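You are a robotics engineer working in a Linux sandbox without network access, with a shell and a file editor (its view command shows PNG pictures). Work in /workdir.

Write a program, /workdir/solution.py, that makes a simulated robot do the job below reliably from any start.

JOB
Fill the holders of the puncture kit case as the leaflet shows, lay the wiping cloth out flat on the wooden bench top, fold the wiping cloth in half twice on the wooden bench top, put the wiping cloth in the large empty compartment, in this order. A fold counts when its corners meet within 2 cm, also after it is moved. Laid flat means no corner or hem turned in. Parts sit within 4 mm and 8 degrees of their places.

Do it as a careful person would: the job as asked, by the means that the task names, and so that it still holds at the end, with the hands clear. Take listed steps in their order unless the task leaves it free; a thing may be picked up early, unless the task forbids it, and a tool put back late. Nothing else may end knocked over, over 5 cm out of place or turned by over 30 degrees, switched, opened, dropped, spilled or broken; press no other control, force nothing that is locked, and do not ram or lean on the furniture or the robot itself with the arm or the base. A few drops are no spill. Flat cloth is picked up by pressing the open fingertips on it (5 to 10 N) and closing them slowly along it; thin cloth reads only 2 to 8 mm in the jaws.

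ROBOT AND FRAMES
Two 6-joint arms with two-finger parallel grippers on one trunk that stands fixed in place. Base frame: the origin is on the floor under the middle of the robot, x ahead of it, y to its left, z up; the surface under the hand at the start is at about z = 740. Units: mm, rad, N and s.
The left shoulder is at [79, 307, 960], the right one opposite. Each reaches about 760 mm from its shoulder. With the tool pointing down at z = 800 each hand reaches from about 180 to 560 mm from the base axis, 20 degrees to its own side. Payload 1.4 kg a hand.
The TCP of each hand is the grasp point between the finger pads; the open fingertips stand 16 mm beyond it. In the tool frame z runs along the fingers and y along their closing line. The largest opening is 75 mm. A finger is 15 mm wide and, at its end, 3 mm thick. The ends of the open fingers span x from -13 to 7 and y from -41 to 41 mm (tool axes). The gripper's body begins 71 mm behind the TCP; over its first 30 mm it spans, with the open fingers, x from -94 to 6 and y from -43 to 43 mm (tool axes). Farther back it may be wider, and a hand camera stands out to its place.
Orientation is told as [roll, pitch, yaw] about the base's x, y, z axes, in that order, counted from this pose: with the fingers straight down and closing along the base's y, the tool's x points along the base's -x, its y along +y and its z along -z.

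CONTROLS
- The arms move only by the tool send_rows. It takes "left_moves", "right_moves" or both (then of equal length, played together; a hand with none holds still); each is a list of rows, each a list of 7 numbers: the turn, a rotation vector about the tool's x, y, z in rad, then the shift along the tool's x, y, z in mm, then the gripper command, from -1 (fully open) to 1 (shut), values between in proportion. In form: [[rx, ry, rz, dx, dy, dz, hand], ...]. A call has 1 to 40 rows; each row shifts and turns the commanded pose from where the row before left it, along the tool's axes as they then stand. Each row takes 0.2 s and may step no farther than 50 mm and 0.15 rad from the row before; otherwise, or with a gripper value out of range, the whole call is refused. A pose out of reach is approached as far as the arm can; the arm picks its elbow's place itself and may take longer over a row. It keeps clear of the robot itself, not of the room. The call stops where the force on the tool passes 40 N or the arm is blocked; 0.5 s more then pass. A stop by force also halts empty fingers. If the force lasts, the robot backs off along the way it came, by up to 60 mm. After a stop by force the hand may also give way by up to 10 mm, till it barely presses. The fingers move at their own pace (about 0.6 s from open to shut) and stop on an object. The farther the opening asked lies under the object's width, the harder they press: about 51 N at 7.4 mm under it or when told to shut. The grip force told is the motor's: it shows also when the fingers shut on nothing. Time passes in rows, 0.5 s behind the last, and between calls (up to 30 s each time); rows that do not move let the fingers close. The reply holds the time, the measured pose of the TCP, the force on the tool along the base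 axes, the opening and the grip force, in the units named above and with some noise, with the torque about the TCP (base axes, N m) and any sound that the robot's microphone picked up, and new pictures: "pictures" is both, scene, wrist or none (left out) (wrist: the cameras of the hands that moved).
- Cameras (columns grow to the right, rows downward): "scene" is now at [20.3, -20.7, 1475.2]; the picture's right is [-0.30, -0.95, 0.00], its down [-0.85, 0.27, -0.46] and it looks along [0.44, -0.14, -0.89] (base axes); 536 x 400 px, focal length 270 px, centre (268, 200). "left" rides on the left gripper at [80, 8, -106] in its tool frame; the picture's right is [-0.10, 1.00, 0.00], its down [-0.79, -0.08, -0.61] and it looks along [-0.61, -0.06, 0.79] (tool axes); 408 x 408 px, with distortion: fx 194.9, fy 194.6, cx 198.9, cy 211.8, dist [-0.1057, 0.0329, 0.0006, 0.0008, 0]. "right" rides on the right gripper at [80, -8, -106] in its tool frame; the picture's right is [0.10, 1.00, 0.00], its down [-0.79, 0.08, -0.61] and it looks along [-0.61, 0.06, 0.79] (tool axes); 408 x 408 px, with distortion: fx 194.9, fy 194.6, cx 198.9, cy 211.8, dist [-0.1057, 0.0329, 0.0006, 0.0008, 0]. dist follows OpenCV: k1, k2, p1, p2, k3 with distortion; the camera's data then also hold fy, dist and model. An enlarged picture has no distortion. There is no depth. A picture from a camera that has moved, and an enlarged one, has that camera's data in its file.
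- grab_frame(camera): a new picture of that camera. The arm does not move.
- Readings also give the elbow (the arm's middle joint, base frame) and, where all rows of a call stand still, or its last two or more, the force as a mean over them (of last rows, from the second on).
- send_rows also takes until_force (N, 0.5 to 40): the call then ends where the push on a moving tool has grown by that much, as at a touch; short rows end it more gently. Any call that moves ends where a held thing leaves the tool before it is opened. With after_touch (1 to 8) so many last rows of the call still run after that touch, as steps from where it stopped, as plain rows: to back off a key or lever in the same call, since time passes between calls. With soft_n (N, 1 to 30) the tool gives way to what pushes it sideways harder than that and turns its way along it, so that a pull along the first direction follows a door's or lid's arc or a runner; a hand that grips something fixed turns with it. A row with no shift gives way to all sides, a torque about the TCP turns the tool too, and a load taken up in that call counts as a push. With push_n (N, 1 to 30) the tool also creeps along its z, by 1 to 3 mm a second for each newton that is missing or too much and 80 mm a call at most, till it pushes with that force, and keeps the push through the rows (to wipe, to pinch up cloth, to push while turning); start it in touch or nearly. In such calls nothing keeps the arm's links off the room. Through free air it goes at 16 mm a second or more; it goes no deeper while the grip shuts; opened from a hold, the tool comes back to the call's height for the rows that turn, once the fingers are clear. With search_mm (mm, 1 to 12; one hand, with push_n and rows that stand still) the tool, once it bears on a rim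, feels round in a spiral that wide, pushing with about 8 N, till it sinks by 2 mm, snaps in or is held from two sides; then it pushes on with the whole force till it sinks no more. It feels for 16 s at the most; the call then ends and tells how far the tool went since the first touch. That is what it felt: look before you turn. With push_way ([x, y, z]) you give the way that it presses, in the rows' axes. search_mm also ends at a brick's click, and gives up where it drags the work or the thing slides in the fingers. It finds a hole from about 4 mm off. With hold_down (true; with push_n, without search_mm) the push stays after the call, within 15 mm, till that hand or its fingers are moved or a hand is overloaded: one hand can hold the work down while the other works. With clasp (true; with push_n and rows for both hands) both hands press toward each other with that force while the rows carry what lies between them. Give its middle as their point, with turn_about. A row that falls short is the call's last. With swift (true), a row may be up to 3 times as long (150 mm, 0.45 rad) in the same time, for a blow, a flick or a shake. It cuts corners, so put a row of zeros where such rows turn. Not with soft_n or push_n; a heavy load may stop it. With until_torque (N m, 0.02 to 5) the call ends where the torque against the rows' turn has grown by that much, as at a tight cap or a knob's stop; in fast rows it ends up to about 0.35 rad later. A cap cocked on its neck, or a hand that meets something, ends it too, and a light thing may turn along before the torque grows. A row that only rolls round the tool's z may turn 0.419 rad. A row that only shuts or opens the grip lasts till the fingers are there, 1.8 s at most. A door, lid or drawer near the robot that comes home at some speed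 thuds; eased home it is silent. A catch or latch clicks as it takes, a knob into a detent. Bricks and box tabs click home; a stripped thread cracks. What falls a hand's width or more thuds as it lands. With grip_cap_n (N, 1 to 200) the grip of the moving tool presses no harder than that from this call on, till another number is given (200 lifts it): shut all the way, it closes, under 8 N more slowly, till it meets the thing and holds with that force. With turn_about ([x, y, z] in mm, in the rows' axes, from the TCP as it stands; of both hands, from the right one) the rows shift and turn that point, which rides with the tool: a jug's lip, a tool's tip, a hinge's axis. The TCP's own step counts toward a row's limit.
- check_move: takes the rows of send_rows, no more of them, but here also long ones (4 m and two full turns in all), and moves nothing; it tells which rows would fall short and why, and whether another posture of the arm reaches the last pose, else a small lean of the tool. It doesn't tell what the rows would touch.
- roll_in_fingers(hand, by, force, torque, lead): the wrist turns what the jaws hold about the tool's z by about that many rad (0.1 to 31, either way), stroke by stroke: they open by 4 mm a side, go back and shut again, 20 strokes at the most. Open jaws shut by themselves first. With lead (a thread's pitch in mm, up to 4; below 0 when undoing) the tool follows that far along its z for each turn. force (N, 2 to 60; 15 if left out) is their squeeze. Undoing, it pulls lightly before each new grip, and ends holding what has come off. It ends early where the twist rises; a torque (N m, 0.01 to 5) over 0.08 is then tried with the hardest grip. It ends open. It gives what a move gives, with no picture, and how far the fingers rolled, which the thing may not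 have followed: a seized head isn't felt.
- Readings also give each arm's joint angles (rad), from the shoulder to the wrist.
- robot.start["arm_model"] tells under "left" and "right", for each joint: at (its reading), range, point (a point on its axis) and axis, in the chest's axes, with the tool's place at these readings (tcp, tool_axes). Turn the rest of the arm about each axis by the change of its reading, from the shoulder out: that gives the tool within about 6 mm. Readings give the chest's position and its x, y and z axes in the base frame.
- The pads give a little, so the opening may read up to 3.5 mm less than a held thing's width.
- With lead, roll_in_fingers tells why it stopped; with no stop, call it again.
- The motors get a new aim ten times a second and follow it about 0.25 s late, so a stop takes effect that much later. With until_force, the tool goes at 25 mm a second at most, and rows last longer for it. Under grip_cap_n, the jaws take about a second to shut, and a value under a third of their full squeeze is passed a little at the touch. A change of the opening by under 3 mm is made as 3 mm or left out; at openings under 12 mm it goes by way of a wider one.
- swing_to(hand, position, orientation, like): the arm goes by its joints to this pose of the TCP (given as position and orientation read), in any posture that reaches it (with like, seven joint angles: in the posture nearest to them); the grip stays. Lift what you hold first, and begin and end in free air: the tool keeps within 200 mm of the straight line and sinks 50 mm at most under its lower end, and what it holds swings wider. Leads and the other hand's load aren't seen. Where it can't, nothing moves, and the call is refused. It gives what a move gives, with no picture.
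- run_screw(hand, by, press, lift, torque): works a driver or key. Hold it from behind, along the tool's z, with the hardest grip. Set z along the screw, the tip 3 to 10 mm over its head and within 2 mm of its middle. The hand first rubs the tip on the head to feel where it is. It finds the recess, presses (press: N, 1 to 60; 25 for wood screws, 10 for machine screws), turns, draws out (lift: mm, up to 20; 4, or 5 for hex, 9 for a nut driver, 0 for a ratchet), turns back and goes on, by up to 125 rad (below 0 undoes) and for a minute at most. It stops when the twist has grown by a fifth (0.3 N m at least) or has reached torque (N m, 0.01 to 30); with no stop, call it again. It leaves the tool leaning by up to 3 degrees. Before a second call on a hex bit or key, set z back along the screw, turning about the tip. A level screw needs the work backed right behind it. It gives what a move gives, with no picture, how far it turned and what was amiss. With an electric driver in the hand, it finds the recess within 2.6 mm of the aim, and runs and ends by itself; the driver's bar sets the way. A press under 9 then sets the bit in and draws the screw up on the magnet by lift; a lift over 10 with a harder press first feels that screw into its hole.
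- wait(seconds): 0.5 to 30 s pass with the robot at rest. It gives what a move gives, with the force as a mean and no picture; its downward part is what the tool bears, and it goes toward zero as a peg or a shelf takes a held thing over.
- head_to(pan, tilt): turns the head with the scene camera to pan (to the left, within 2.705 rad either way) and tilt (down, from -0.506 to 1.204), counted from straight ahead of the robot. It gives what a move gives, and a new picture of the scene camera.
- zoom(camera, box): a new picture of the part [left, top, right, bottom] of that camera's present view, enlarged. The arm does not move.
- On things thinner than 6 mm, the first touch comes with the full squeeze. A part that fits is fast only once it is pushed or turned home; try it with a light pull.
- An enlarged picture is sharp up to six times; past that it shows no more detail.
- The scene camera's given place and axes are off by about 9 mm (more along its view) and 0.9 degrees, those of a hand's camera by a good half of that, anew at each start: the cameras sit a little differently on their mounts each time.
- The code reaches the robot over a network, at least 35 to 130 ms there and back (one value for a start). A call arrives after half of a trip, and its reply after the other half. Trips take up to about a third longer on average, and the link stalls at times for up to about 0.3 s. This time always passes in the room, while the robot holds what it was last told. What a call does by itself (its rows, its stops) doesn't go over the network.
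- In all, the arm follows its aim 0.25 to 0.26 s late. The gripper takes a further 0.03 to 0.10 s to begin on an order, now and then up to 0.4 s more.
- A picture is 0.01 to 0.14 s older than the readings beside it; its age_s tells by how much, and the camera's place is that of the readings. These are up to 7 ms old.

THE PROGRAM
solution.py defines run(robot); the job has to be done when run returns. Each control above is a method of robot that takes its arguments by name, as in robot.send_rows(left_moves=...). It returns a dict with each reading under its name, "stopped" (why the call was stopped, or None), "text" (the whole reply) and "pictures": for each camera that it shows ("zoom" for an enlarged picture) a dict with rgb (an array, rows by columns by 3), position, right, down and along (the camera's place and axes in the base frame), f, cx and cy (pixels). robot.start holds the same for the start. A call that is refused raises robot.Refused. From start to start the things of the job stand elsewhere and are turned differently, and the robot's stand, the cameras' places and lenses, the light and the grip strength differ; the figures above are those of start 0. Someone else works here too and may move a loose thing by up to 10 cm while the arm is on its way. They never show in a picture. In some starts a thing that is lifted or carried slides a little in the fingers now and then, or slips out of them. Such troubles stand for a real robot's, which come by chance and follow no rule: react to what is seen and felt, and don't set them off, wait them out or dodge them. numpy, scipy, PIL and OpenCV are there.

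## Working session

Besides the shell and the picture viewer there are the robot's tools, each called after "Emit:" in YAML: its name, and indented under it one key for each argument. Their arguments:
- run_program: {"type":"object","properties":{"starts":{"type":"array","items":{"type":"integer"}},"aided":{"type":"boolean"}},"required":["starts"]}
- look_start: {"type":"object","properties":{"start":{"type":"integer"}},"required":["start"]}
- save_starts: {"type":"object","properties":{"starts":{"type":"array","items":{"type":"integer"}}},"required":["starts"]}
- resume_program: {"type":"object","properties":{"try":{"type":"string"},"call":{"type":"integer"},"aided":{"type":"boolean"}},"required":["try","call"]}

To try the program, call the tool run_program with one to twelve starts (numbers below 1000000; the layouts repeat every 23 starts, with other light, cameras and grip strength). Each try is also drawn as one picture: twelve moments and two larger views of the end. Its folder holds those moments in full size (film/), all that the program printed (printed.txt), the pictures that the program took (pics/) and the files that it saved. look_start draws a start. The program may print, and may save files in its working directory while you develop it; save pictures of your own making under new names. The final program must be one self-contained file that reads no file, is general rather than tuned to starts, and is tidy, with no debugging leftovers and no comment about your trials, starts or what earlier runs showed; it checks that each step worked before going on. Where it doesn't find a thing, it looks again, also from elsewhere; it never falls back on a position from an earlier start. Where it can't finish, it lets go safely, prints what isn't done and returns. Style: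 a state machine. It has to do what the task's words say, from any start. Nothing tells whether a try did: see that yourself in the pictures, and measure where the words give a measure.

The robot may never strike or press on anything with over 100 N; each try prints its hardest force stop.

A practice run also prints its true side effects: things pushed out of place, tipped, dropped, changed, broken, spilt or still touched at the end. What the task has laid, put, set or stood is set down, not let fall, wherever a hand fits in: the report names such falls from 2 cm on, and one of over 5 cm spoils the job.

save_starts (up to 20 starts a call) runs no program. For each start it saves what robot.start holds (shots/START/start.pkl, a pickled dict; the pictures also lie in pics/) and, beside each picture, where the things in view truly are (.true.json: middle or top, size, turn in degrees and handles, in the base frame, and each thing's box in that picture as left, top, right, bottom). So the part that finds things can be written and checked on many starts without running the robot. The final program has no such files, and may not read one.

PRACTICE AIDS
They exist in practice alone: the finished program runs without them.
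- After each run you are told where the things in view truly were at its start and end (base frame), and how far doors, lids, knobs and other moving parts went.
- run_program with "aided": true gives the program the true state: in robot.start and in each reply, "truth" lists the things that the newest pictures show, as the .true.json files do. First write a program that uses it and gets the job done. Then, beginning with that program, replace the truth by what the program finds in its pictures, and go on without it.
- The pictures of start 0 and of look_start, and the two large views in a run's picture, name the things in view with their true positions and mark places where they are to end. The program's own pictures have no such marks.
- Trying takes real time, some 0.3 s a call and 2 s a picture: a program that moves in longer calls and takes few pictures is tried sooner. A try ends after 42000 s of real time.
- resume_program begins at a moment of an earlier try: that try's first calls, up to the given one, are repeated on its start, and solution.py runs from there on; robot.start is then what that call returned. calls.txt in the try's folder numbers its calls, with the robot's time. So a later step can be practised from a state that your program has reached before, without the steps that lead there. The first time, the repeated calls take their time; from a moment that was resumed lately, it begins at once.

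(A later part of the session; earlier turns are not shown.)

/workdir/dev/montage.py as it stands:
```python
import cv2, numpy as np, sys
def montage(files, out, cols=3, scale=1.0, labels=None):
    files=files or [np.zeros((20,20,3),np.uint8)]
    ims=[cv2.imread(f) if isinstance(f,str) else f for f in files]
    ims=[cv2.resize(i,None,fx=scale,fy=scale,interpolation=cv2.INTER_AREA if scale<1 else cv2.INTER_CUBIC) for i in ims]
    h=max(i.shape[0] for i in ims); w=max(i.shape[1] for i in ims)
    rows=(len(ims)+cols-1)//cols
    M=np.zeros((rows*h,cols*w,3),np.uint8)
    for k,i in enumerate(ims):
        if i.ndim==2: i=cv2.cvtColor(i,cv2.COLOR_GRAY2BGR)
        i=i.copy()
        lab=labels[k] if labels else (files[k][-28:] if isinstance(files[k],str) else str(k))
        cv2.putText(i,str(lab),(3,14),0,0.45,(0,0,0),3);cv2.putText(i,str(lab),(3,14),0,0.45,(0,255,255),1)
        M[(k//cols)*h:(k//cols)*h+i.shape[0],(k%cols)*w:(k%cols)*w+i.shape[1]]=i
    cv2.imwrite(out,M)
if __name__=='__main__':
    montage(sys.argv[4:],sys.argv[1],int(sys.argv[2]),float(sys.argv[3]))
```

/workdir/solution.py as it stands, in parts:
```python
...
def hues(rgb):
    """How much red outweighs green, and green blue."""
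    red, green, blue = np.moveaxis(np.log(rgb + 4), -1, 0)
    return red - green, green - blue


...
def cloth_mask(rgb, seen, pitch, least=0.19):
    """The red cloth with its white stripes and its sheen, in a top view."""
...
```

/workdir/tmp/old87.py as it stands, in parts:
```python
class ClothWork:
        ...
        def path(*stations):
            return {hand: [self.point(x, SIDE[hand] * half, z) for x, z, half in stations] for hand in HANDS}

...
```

View /workdir/tmp/m.png

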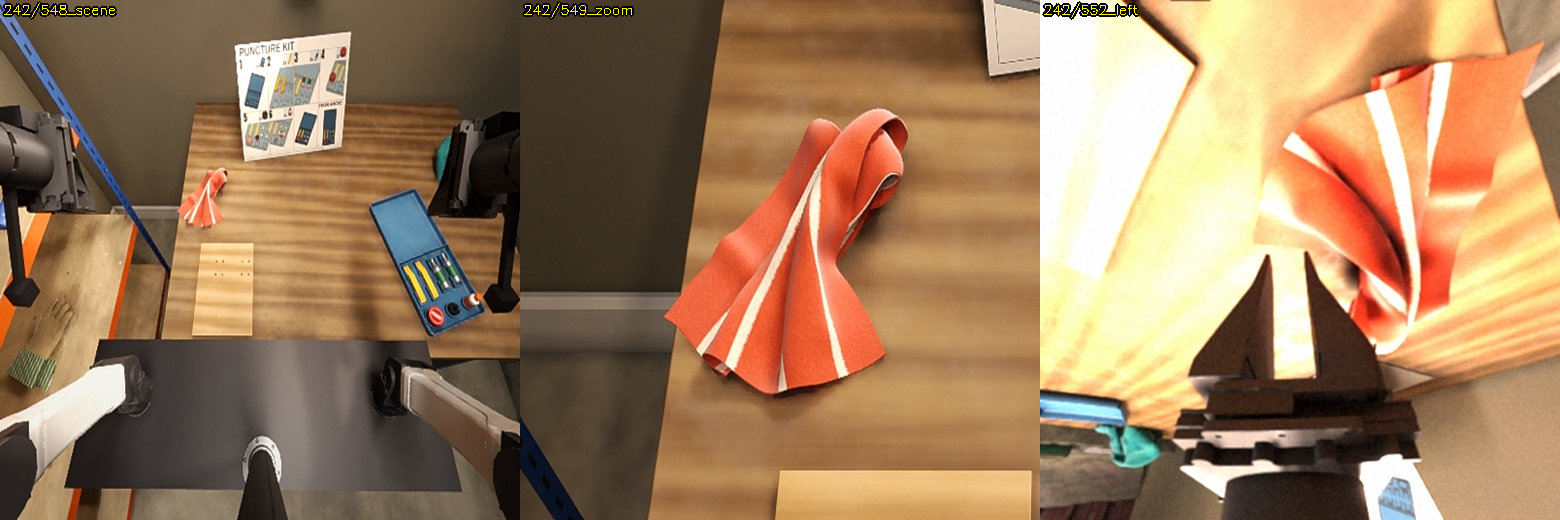

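```bash
cd /workdir && grep -n -A8 'def hues' src/*.py; cat dev/lib.py | head -40; cat > tmp/o.py <<'EOF'
import sys,glob,cv2,numpy as np
sys.path.insert(0,'.')
import solution as S
im=cv2.imread('runs/142_start242/pics/552_left.png')[...,::-1].astype(np.float32)
sm=cv2.GaussianBlur(im,(0,0),0.8)
for n,(x,y) in dict(c1=(185,180),c2=(190,150),c3=(250,100),c4=(330,80),c5=(335,160),c6=(375,55),w1=(150,180),w2=(150,100),w3=(250,40),w4=(370,140),w5=(330,270),w6=(300,20),w7=(100,260),w8=(220,80)).items():
    p=sm[y,x];print(n,p.round(),np.round(S.hues(p),3))
m=S.cloth_mask(sm,np.ones(im.shape[:2],bool),1.0)
o=im.copy();o[m]=o[m]*.5+[0,0,127]
cv2.imwrite('tmp/m.png',cv2.resize(np.hstack([im,o])[...,::-1],None,fx=1.6,fy=1.6))
EOF
python3 tmp/o.py
```

```text
src/20_view.py:206:def hues(rgb):
src/20_view.py-207-    """How much red outweighs green, and green blue."""
src/20_view.py-208-    red, green, blue = np.moveaxis(np.log(rgb + 4), -1, 0)
src/20_view.py-209-    return red - green, green - blue
src/20_view.py-210-
src/20_view.py-211-
src/20_view.py-212-def is_wood(rgb):
src/20_view.py-213-    redness, warmth = hues(rgb)
src/20_view.py-214-    return (warmth > 0.1) & (warmth < 0.6) & (redness > -0.03) & (redness < 0.1 + 0.8 * warmth)
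import glob,sys,pickle,json
sys.path.insert(0,'/workdir/dev')
from montage import montage
for _f in sorted(glob.glob('/workdir/src/*.py'))+['/workdir/dev/debug.py']: exec(compile(open(_f).read(),_f,'exec'))
def loadview(f):
    rgb,P,fo,ce,*rest=pickle.load(open(f,'rb'))
    v=View(dict(rgb=rgb,f=fo[0],fy=fo[1],cx=ce[0]+.5,cy=ce[1]+.5,right=P[:3,0],down=P[:3,1],along=P[:3,2],position=P[:3,3]))
    return v,rest
def truths(s):
    T={}
    for f in sorted(glob.glob(f'/workdir/shots/{s}/pics/*.true.json')):
        d=json.load(open(f)); d=d if isinstance(d,list) else d.get('things',d)
        for t in d: T[(t['name'],tuple(t.get('centre',[0])))]=t
    return list(T.values())
def bgr(a): return np.ascontiguousarray(np.clip(a,0,255).astype(np.uint8)[...,::-1])
def survey(s):
    d=glob.glob(f'/workdir/runs/02[12]_start{s}')[0];S={}
    def ld(f):
        v,(e,c)=loadview(f);v.clear=c.astype(np.float32);return v,e
    S['scene'],(tr,S['off'],S['case'])=ld(glob.glob(d+'/*_scene.pkl')[0]);S['truth']=tr
    for k in ('heap','board'): S[k]=ld(glob.glob(d+f'/*_{k}.pkl')[0])[0]
    S['parts']=[ld(f) for f in sorted(glob.glob(d+'/*_part.pkl'))]
    S['get']=lambda n:[t for t in tr if t['name']==n]
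    return S
c1 [254. 231. 163.] [0.095 0.341]
c2 [254. 248. 187.] [0.026 0.276]
c3 [255. 204. 132.] [0.22  0.421]
c4 [254. 132.  74.] [0.64  0.556]
c5 [254. 241. 187.] [0.052 0.247]
c6 [254. 157.  94.] [0.472 0.493]
w1 [254. 254. 220.] [-0.002  0.142]
w2 [255. 245. 173.] [0.04  0.339]
w3 [254. 184. 121.] [0.314 0.41 ]
w4 [254. 202. 129.] [0.224 0.434]
w5 [253. 215. 139.] [0.162 0.424]
w6 [208. 133.  77.] [0.436 0.527]
w7 [253. 254. 206.] [-0.004  0.205]
w8 [245. 162. 106.] [0.407 0.412][ WARN:0@0.294] global loadsave.cpp:1063 imwrite_ Unsupported depth image for selected encoder is fallbacked to CV_8U.
```

View /workdir/tmp/m.png

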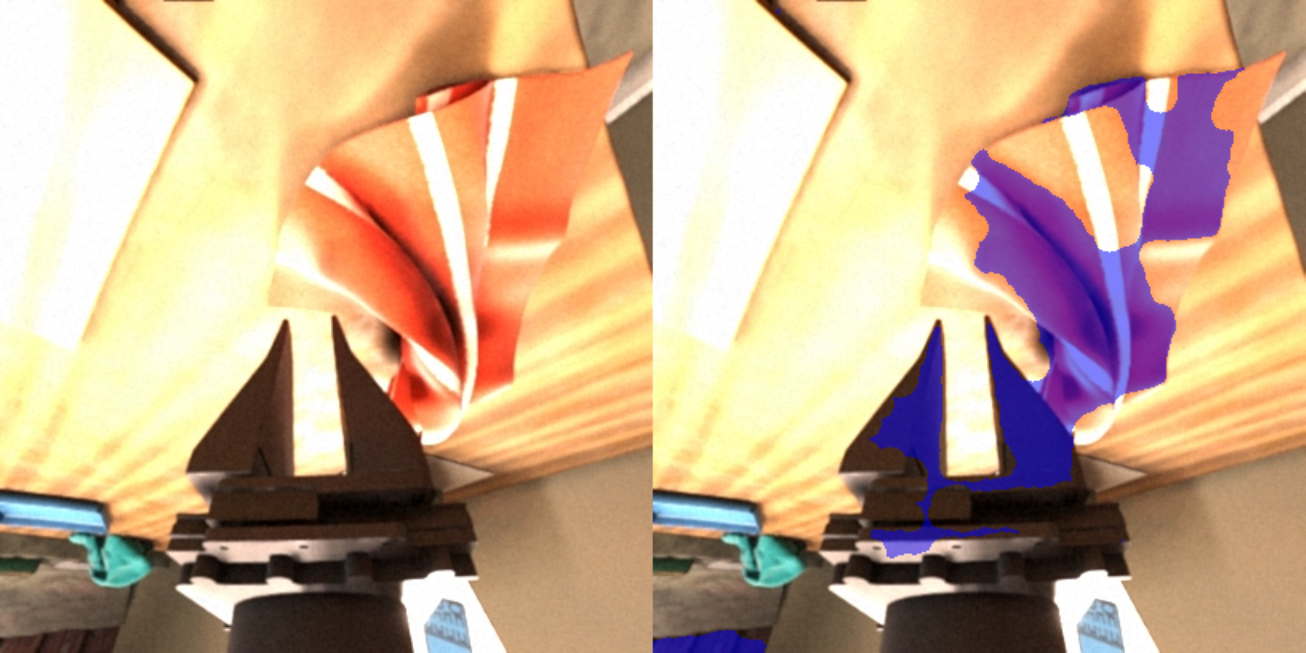

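```bash
cd /workdir && cat src/70_rig.py; cat dev/um.py; python3 dev/um.py runs/142_start241 runs/142_start245 runs/142_start253 runs/141_start214
```

```text
# ----------------------------------------------------------------------------- the robot

GIVE = 2.0  # mm that a hand yields to a newton


class Setback(Exception):
    """A step did not come out as it should."""


def other(hand):
    return "right" if hand == "left" else "left"


class Rig:
    """The robot's controls in terms of true poses."""

    def __init__(self, robot):
        self.robot = robot
        self.last = robot.start
        self.aim = {hand: self.reading(hand) for hand in HANDS}
        self.astray = dict.fromkeys(HANDS, False)
        self.jaws = {hand: min(self.width(hand), 75.0) for hand in HANDS}
        self.whole = {camera: View(self._frame(camera)) for camera in ("scene", *HANDS)}
        self.calibration = Calibration({hand: inverse(self.reading(hand)) @ self.whole[hand].told for hand in HANDS})

    # Readings

    def reading(self, hand):
        turn = Rotation.from_euler("xyz", self.last[hand + "_orientation"]).as_matrix()
        return pose(turn @ DOWN, self.last[hand + "_position"])

    def at(self, hand):
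        return self.calibration.tool(hand, self.reading(hand))

    def aimed(self, hand):
        return self.calibration.tool(hand, self.aim[hand])

    def width(self, hand):
        return self.last[hand + "_grip_width"]

    def force(self, hand):
        return np.array(self.last[hand + "_wrist_force"])

    def margin(self, hand, T, room=0.0):
        """The joints' margin at a pose, and so many mm farther from the shoulder."""
        reading = self.calibration.reading_for(hand, T)
        beyond = shifted(reading, rot(EZ * bearing(hand, T[:3, 3])) @ EX * room)
        return min(reach_margin(hand, reading), reach_margin(hand, beyond))

    # Pictures

    def _frame(self, camera):
        return self.robot.grab_frame(camera=camera)["pictures"][camera]

    def _view(self, camera, picture):
        view = View(picture)
        view.pose = self.calibration.camera(camera, view.told)
        if camera == "scene":
            view.hide([DECK] + [solid for hand in HANDS for solid in self._arm_solids(hand)])
        else:
            tool = view.pose @ inverse(self.calibration.mount(camera))
            view.hide([apply(tool, s) for s in finger_solids(self.width(camera)) + [PALM]],
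                      int(1 + 1.5 * view.scale_at(tool[:3, 3])))
        return view

    def _arm_solids(self, hand):
        frames = link_frames(hand, joints(hand, self.reading(hand)))
        ball = 55 * np.r_[circle(1, 0, 8), circle(0.7, 0.7, 8), circle(0.7, -0.7, 8)]
        tool = self.at(hand)
        spine = [f[:3, 3] for f in frames[1:5]] + [apply(tool, [-44, 0, -110])]
        camera = apply(tool, self.calibration.mount(hand)[:3, 3])
        return ([np.r_[ball + a, ball + b] for a, b in zip(spine, spine[1:])]
                + [apply(tool, s) for s in finger_solids(self.width(hand)) + [PALM]]
                + [np.r_[ball * 0.35 + camera, ball * 0.35 + spine[-1]]])

    def look(self, camera):
        self.whole[camera] = self._view(camera, self._frame(camera))
        return self.whole[camera]

    def turn_head(self, pan, tilt):
        self.robot.head_to(pan=float(pan), tilt=float(tilt))
        return self.look("scene")

    def zoom(self, camera, box):
        picture = self.robot.zoom(camera=camera, box=[int(round(b)) for b in box])["pictures"]["zoom"]
        return self._view(camera, picture)

    def zoom_on(self, points, margin, camera="scene"):
        """An enlarged picture of some points and so many mm around them."""
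        view = copy(self.whole[camera])
        told = view.told if camera == "scene" else self.reading(camera) @ self.calibration.mounts[camera]
        view.pose = self.calibration.camera(camera, told)
        ring = circle(margin, 0, 8) @ view.pose[:3, :3].T
        pixels = view.project(np.reshape(points, (-1, 1, 3)) + ring).reshape(-1, 2)
        low = np.clip(pixels.min(0), 0, view.size - 30)
        return self.zoom(camera, np.r_[low, np.clip(pixels.max(0), low + 30, view.size)])

    # Moves

    def _rows(self, hand, start, end, count):
        turn = rotvec(start[:3, :3].T @ end[:3, :3]) / count
        shift = start[:3, :3].T @ (end[:3, 3] - start[:3, 3]) / count
        return [[*turn, *(rot(-turn * k) @ shift), 1 - self.jaws[hand] / 37.5] for k in range(count)]

    def send(self, rows, loaded=False, **options):
        """Play rows for one or both hands; gives why they were stopped, or None.

        The commanded poses are kept track of, and set right by the readings unless a load
        holds the hands off them.
        """
        for first in range(0, max(map(len, rows.values())), 40):
            batch = {hand: [[float(x) for x in row] for row in own[first:first + 40]]
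                     for hand, own in rows.items()}
            self.last = self.robot.send_rows(**{h + "_moves": r for h, r in batch.items()}, **options)
            stopped = self.last["stopped"] or next(
                (f"{key}: {why}" for key, why in self.last.items() if "out of reach" in key), None)
            for hand, own in batch.items():
                for row in own:
                    self.aim[hand] = stepped(self.aim[hand], row[:6])
                lag = step_between(self.aim[hand], self.reading(hand))
                trace("lag", hand, lag * [57, 57, 57, 1, 1, 1], self.force(hand), list(options), stopped, level=2)
                self.astray[hand] = np.linalg.norm(lag[3:]) > 7 or np.linalg.norm(lag[:3]) > 0.04
                if stopped or "push_n" in options:
                    self.aim[hand] = self.reading(hand)
                    if not stopped:
                        way = np.array(options["push_way"]) * GIVE * options["push_n"]
                        self.aim[hand] = stepped(self.aim[hand], np.r_[0, 0, 0, way])
                elif not loaded:
                    self.aim[hand] = stepped(self.aim[hand], lag * (1.0 if self.astray[hand] else 0.25))
            if stopped:
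                break
        return stopped

    def move(self, paths, speed=150.0, rest=0, **options):
        """Take hands through equally long lists of poses, at so many mm a second."""
        aims = {hand: [self.aim[hand]] + [self.calibration.reading_for(hand, T) for T in path]
                for hand, path in paths.items()}
        rows = {hand: [] for hand in paths}
        for k in range(len(next(iter(paths.values())))):
            steps = np.array([step_between(a[k], a[k + 1]) for a in aims.values()])
            count = int(np.ceil(max(np.linalg.norm(steps[:, 3:], axis=1).max() / (0.2 * speed),
                                    np.linalg.norm(steps[:, :3], axis=1).max() / 0.145, 1)))
            for hand, a in aims.items():
                rows[hand] += self._rows(hand, a[k], a[k + 1], count)
        for hand in rows:
            rows[hand] += self.still(hand, rest)
        return self.send(rows, **options)

    def passed(self, paths):
        """How many poses of their paths the hands have left behind."""
        misses = sum(np.linalg.norm([step_between(T, self.at(hand)) * [100, 100, 100, 1, 1, 1] for T in path], axis=1)
                     for hand, path in paths.items())
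        return int(misses.argmin()) + 1

    def go(self, paths, speed=150.0, rest=0, loaded=False):
        """As move, for a way that has to be free. Where a joint comes to its end, the hands go on from there."""
        stopped = self.move(paths, speed, rest, loaded=loaded)
        for _ in range(4):
            if stopped and "out of reach" in stopped:
                paths = {hand: path[min(self.passed(paths), len(path) - 1):] for hand, path in paths.items()}
                stopped = self.move(paths, speed, rest, loaded=loaded)
        if not stopped and not loaded and any(self.astray[hand] for hand in paths):
            stopped = self.move({hand: path[-1:] for hand, path in paths.items()}, speed, rest)
        if stopped:
            raise Setback(f"a move was stopped: {stopped}")

    def ease(self, hand, target, tolerance, step=50.0):
        """Work the soft arm onto a nearby pose, correcting its aim by the readings.

        It sinks by a step at most at a time, and only while it is about over the pose.
        """
        for _ in range(16):
            over = self.above(hand, target, max(self.at(hand)[2, 3] - target[2, 3], 0))
            goal = self.calibration.reading_for(hand, shifted(target, EX * (over - target)[0, 3]))
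            now = self.reading(hand)
            turn, way = step_between(now, goal)[:3], goal[:3, 3] - now[:3, 3]
            aside = np.linalg.norm(np.r_[way[:2], turn * [25, 25, 50]])
            trace("ease", way, aside, level=2)
            if aside < tolerance and abs(way[2]) < 0.8 + tolerance:
                return
            way[2] = max(way[2], -step * min(tolerance / aside, 1) ** 2)
            count = int(np.linalg.norm(np.r_[way / 10, turn / 0.1])) + 1
            aim = shifted(stepped(self.aim[hand], np.r_[turn, 0, 0, 0]), way)
            stopped = self.send({hand: self._rows(hand, self.aim[hand], aim, count) + self.still(hand, 1)}, loaded=True)
            if stopped or np.linalg.norm(self.aim[hand][:3, 3] - self.reading(hand)[:3, 3]) > 10:
                return

    def still(self, hand, count):
        return [[0.0] * 6 + [1 - self.jaws[hand] / 37.5]] * count

    def set_jaws(self, hand, opening, rows=1, **options):
        """Bring the fingers to an opening, evenly over so many rows."""
        widths = np.linspace(min(self.width(hand), 75.0), opening, rows + 1)[1:]
        self.jaws[hand] = opening
        return self.send({hand: [[0.0] * 6 + [min(1 - w / 37.5, 1.0)] for w in widths]}, **options)

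    def work_jaws(self, opening, targets, **options):
        """Open or shut the fingers slowly while the hands go to poses."""
        for _ in range(4):
            starts = {hand: min(self.width(hand), 75.0) for hand in targets}
            count = max(3, *(int(abs(opening - start) / 4.5) for start in starts.values()))
            rows = {}
            for hand, target in targets.items():
                self.jaws[hand] = opening
                steps = self._rows(hand, self.aim[hand], self.calibration.reading_for(hand, target), count)
                widths = np.linspace(starts[hand], opening, count + 1)[1:]
                rows[hand] = [step[:6] + [1 - width / 37.5] for step, width in zip(steps, widths)]
            if not self.send(rows, loaded=True, **options):
                break

    def route(self, hand, target, height, start=None):
        """Poses that lead up to a height, across it by the joints, and down to a target."""
        start = self.at(hand) if start is None else start
        ends = [self.raised(hand, T, height) for T in (start, target)]
        first, last = (joints(hand, self.leaned(hand, self.off_deck(hand, T), 0.05)) for T in ends)
        path = [start, self.off_deck(hand, start, self.width(hand), 10.0), ends[0]]
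        for q in np.linspace(first, last, int(np.abs(last - first).max() / 0.5) + 2):
            T = link_frames(hand, q)[-1]
            T[2, 3] = max(T[2, 3], min(ends[0][2, 3], ends[1][2, 3]))
            path.append(self.leaned(hand, self.off_deck(hand, T), 0.03))
        path += [ends[1], target]
        return [T for before, T in zip(path, path[1:-1])
                if min(np.abs(T - before).max(), np.abs(T - target).max()) > 3] + [target]

    def off_deck(self, hand, T, opening=75.0, room=15.0):
        """T moved ahead until the hand keeps that far from the deck."""
        reading = self.calibration.reading_for(hand, T)
        ahead = next(x for x in range(0, 900, 3) if deck_margin(shifted(reading, EX * x), opening) >= room)
        return shifted(T, EX * ahead)

    def above(self, hand, T, rise):
        """The pose so many mm over T, or a little ahead of that where the deck is in the way."""
        return self.off_deck(hand, shifted(T, EZ * rise), max(self.jaws[hand], self.width(hand)), min(5 + rise / 2, 12))

    def leaned(self, hand, T, margin=0.12):
        """T leaning outward as far as the arm's joints need for that margin."""
        across = rot(EZ * bearing(hand, T[:3, 3])) @ EY
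        for lean in np.arange(0, 0.65, 0.1):
            leaning = pose(rot(-across * lean) @ T[:3, :3], T[:3, 3])
            if joint_margin(hand, self.calibration.reading_for(hand, leaning)) > margin:
                return leaning
        return T

    def raised(self, hand, T, height):
        """T lifted to a height, as the arm can take it there."""
        if T[2, 3] >= height:
            return T
        margin = min(0.12, joint_margin(hand, self.calibration.reading_for(hand, T)))
        leaning = self.leaned(hand, self.above(hand, T, height - T[2, 3]), margin)
        return self.above(hand, pose(leaning[:3, :3], T[:3, 3]), height - T[2, 3])

    def travel(self, hand, target, height=870.0, speed=200.0, rest=0):
        self.go({hand: self.route(hand, target, height)}, speed, rest)

    def park(self, *hands):
        for hand in hands:
            if np.linalg.norm(self.at(hand)[:3, 3] - PARKED[hand][:3, 3]) > 50:
                self.travel(hand, PARKED[hand], 900.0, 240.0)

# unaided runs: flat, strip, packet, final zooms
exec(open('dev/jo.py').read())
ims=[];S=300
def stages(d):
    cp,dd=callpics(d);K={int(l.split()[0]):l.split()[-1] for l in open(d+'/calls.txt')}
    waits=[c for c in K if K[c]=='wait'];heads=[c for c in K if K[c]=='head_to'];z=[(c,p) for c,p in cp if 'zoom' in p]
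    return [p for c,p in z if c<waits[-2]][-1],[p for c,p in z if c<waits[-1]][-1],[p for c,p in z if c>waits[-1]][0],[p for c,p in z if c<heads[-1]][-1]
if __name__=='__main__':
  for d in sys.argv[1:]:
    for f in stages(d):
        im=cv2.imread(f);m=largest(cloth_mask(cv2.GaussianBlur(im[...,::-1].astype(np.float32),(0,0),.8),np.ones(im.shape[:2],bool),1.0))
        y,x=np.nonzero(m);c=np.array([x.min()+x.max(),y.min()+y.max()])/2;r=max(np.ptp(x),np.ptp(y))*.56
        s=S/2/r;ims.append(cv2.warpAffine(im,np.array([[s,0,S/2-s*c[0]],[0,s,S/2-s*c[1]]]),(S,S),flags=cv2.INTER_CUBIC))
        cv2.putText(ims[-1],d[-3:],(2,14),0,.5,(0,0,0))
  cv2.imwrite('tmp/m.png',np.vstack([np.hstack(ims[i:i+4]) for i in range(0,len(ims),4)]))
```

View /workdir/tmp/m.png

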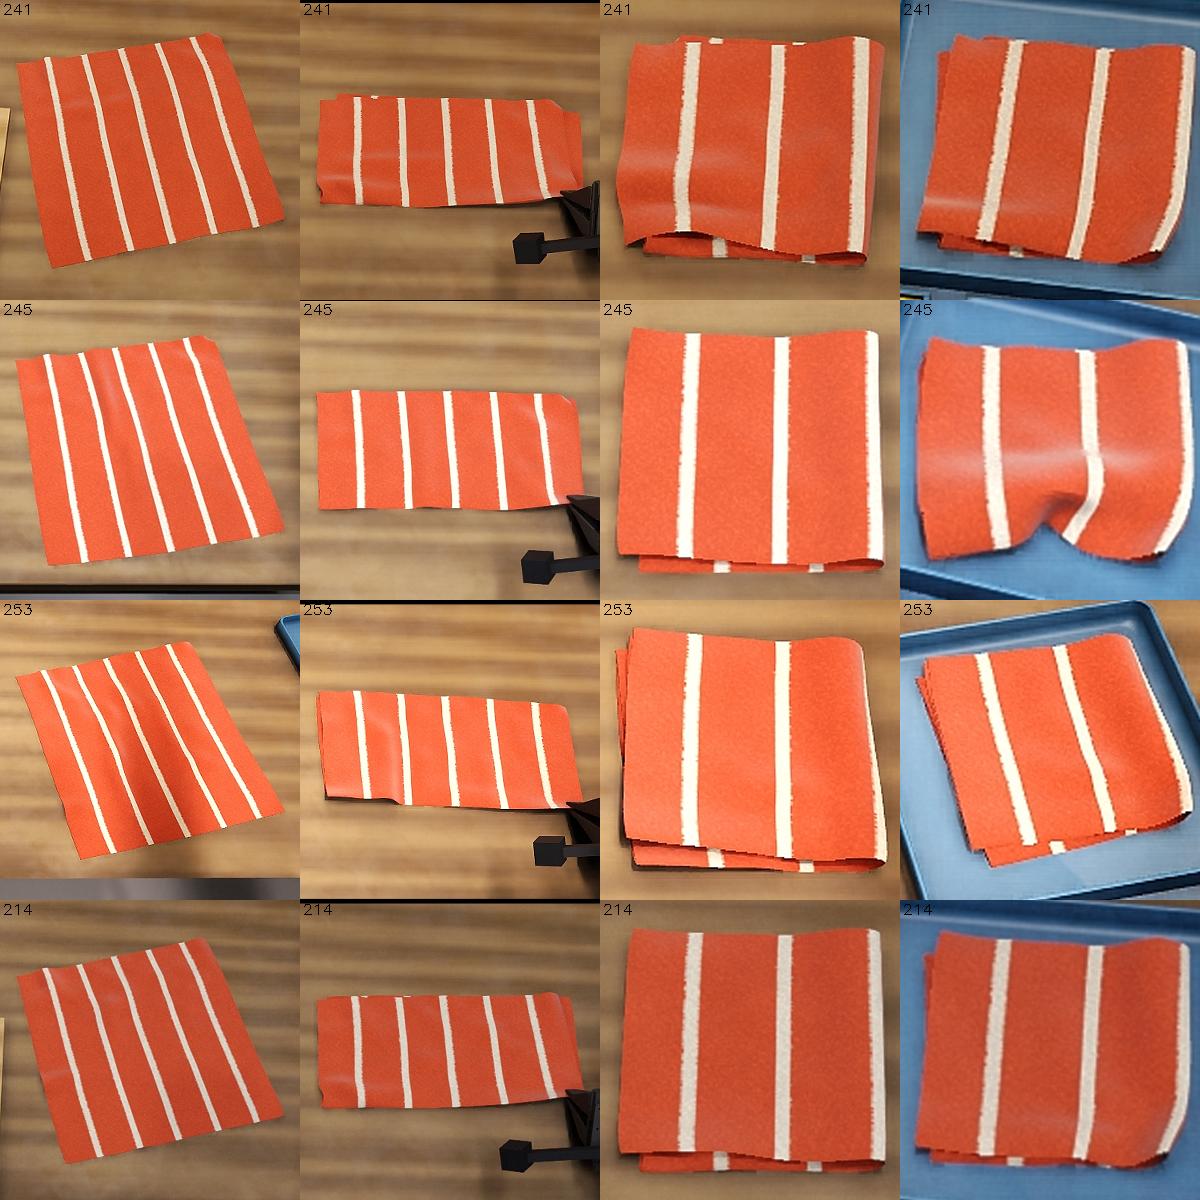

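```bash
cd /workdir && python3 dev/pl.py runs/140_* | cut -c1-220; for d in runs/140_*; do echo $d $(grep '^pinch' $d/printed.txt | tail -2 | tr '\n' ' '); done; cat dev/pl.py; grep -n -A22 'def trace_pinch' dev/debug.py
```

```text
156 L18 | l+0 i15 t0.40 pr+0,-2 e2 -11.5 e3 -9.7 in 13 w2.1 len 117 hz+5 laid+1,-4 | r+4 i15 t0.00 pr+1,-1 e2 +2.0 e3 +3.9 in 32 w2.1 len 120 hz+3 laid-2,-8
163 L2  | l+2 i15 t0.16 pr+0,-1 e2 +0.9 e3 +2.0 in 27 w1.9 len 118 hz+2 laid-2,-2 | r+4 i15 t0.00 pr+0,-2 e2 -1.2 e3 +3.1 in 31 w1.9 len 114 hz+5 laid-1,-4
172 L11 | l+8 i15 t0.16 pr+0,-2 e2 -1.1 e3 +1.0 in 48 w2.3 len 109 hz+10 laid+7,-11 | r+2 i15 t-0.08 pr+0,+2 e2 -0.1 e3 +1.8 in 28 w1.9 len 119 hz+6 laid-2,-10
175 L14 | l+0 i15 t0.16 pr+0,-2 e2 -1.1 e3 +0.3 in 28 w2.2 len 120 hz+2 laid-4,-1 | r-4 i15 t0.00 pr+0,+0 e2 -2.1 e3 +0.5 in 29 w2.2 len 117 hz+4 laid-1,-7
187 L3  | l+4 i15 t0.16 pr+0,-2 e2 +9.8 e3 +10.6 in 12 w1.9 len 118 hz+4 laid-1,-3 | r+2 i15 t-0.08 pr+0,-1 e2 +1.1 e3 +5.0 in 30 w1.9 len 116 hz+2 laid-2,-3
188 L4  | l+2 i15 t0.16 pr+0,-2 e2 +3.5 e3 +6.4 in 21 w2.0 len 120 hz+2 laid-2,+0 | r-6 i15 t0.00 pr+0,+0 e2 -3.0 e3 -4.7 in 31 w2.0 len 118 hz+1 laid-1,-8
197 L13 | l+2 i15 t0.08 pr+0,-1 e2 +1.0 e3 +2.7 in 29 w2.1 len 117 hz+1 laid-2,-5 | r+4 i15 t-0.16 pr+0,-2 e2 +0.1 e3 +2.9 in 31 w2.1 len 123 hz+0 laid-3,-11
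201 L17 | l-2 i15 t0.16 pr+1,+0 e2 -1.8 e3 +0.1 in 24 w2.1 len 114 hz+5 laid+0,+1 | r-2 i15 t0.00 pr+0,-1 e2 -3.5 e3 -0.6 in 32 w2.1 len 114 hz+9 laid+7,-5
206 L22 | l+8 i15 t0.16 pr+0,-0 e2 -2.2 e3 -2.7 in 27 w2.8 len 110 hz+31 laid+26,-22 | r-6 i15 t0.00 pr+0,+0 e2 -2.4 e3 -1.3 in 33 w2.8 len 120 hz-2 laid-5,-20
220 L13 | l+8 i15 t0.16 pr+0,+0 e2 -4.6 e3 -4.3 in 26 w2.0 len 103 hz+27 laid+24,-20 | r-2 i15 t0.00 pr+0,-3 e2 -2.7 e3 -0.8 in 28 w2.0 len 120 hz+1 laid-6,-24
221 L14 | l+2 i15 t0.16 pr+0,-0 e2 -1.5 e3 -0.1 in 29 w2.1 len 123 hz+2 laid-2,+4 | r+2 i15 t0.00 pr+0,+2 e2 +4.4 e3 +3.0 in 44 w2.3 len 103 hz+14 laid+19,-1
228 L21 | l+8 i15 t0.16 pr+0,+0 e2 +2.8 e3 +5.3 in 28 w1.9 len 114 hz+2 laid-6,+13 | r+6 i15 t0.00 pr+0,+2 e2 -2.5 e3 -4.5 in 30 w1.9 len 101 hz+34 laid+34,+8
runs/140_start156
runs/140_start163
runs/140_start172
runs/140_start175
runs/140_start187
runs/140_start188
runs/140_start197
runs/140_start201
runs/140_start206
runs/140_start220
runs/140_start221
runs/140_start228
# fold-1 pinch log
import sys,re,numpy as np
for d in sys.argv[1:]:
    t=open(d+'/printed.txt').read();V=eval(re.search(r'\] V (.*)',t)[1]);t=t[t.find('STATE fold_once'):]
    try:
        P=np.array([eval(m) for m in re.findall(r'PINCH \d (.*)',t)[:3]])
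        g=lambda p:np.array(re.findall(r'-?\d+',re.search(p+' (.*)',t)[1]),int)[:6].reshape(2,3)[::-1]
        hang,laid=g('CLOTH hang pairs'),g('CLOTH pairs');H=eval(re.search('HELD (.*)',t)[1]);pi=re.findall(r'pinch \w+ (\S+) (\S+)',t)
    except Exception as e: print(d,repr(e));continue
    s=int(d.split('start')[1]);o='%d L%-2d'%(s,s%23)
    for j,n in enumerate('lr'):
        p=P[:,j];o+=' | %s%+.0f i%d t%.2f pr%+.0f,%+.0f e2 %+.1f e3 %+.1f in %.0f w%.1f len %.0f hz%+d laid%+d,%+d'%(n,V.get('e'+n,99),V.get('i'+n,15),float(pi[j][1]),p[0,:2].mean(),p[1,2]-p[0,2],(p[1,:2]-p[0,:2]).mean(),p[2,:2].mean()-p[2,2],p[1,0]-p[1,1],p[2,3],np.linalg.norm(H[j][2]),-hang[j,2],*laid[j,:2])
    print(o)
140:def trace_pinch(rig,tools,n):
141-    if _tc() is None or len(tools)<2 or not V.get('fold'): return
142-    rig.robot.grab_frame(camera='right');k=_tc()
143-    if n==0: _DBG['k0']=k;return
144-    far=np.cross(unit((tools['left']-tools['right'])[:3,3]),EZ);d=(k-_DBG['k0'])@far
145-    trace('PINCH',n,[[round(float(v),1) for v in (d[a],d[b],(apply(rig.at(h),TIPS)-apply(tools[h],TIPS))@far,rig.width(h))] for h,a,b in (('left',3,0),('right',2,1))])
146-    if n in (1,3) and V.get('pics'):
147-        for h in HANDS: snap('pin%d%s'%(n,h),rig.zoom(h,[130,150,270,290]).rgb)
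```

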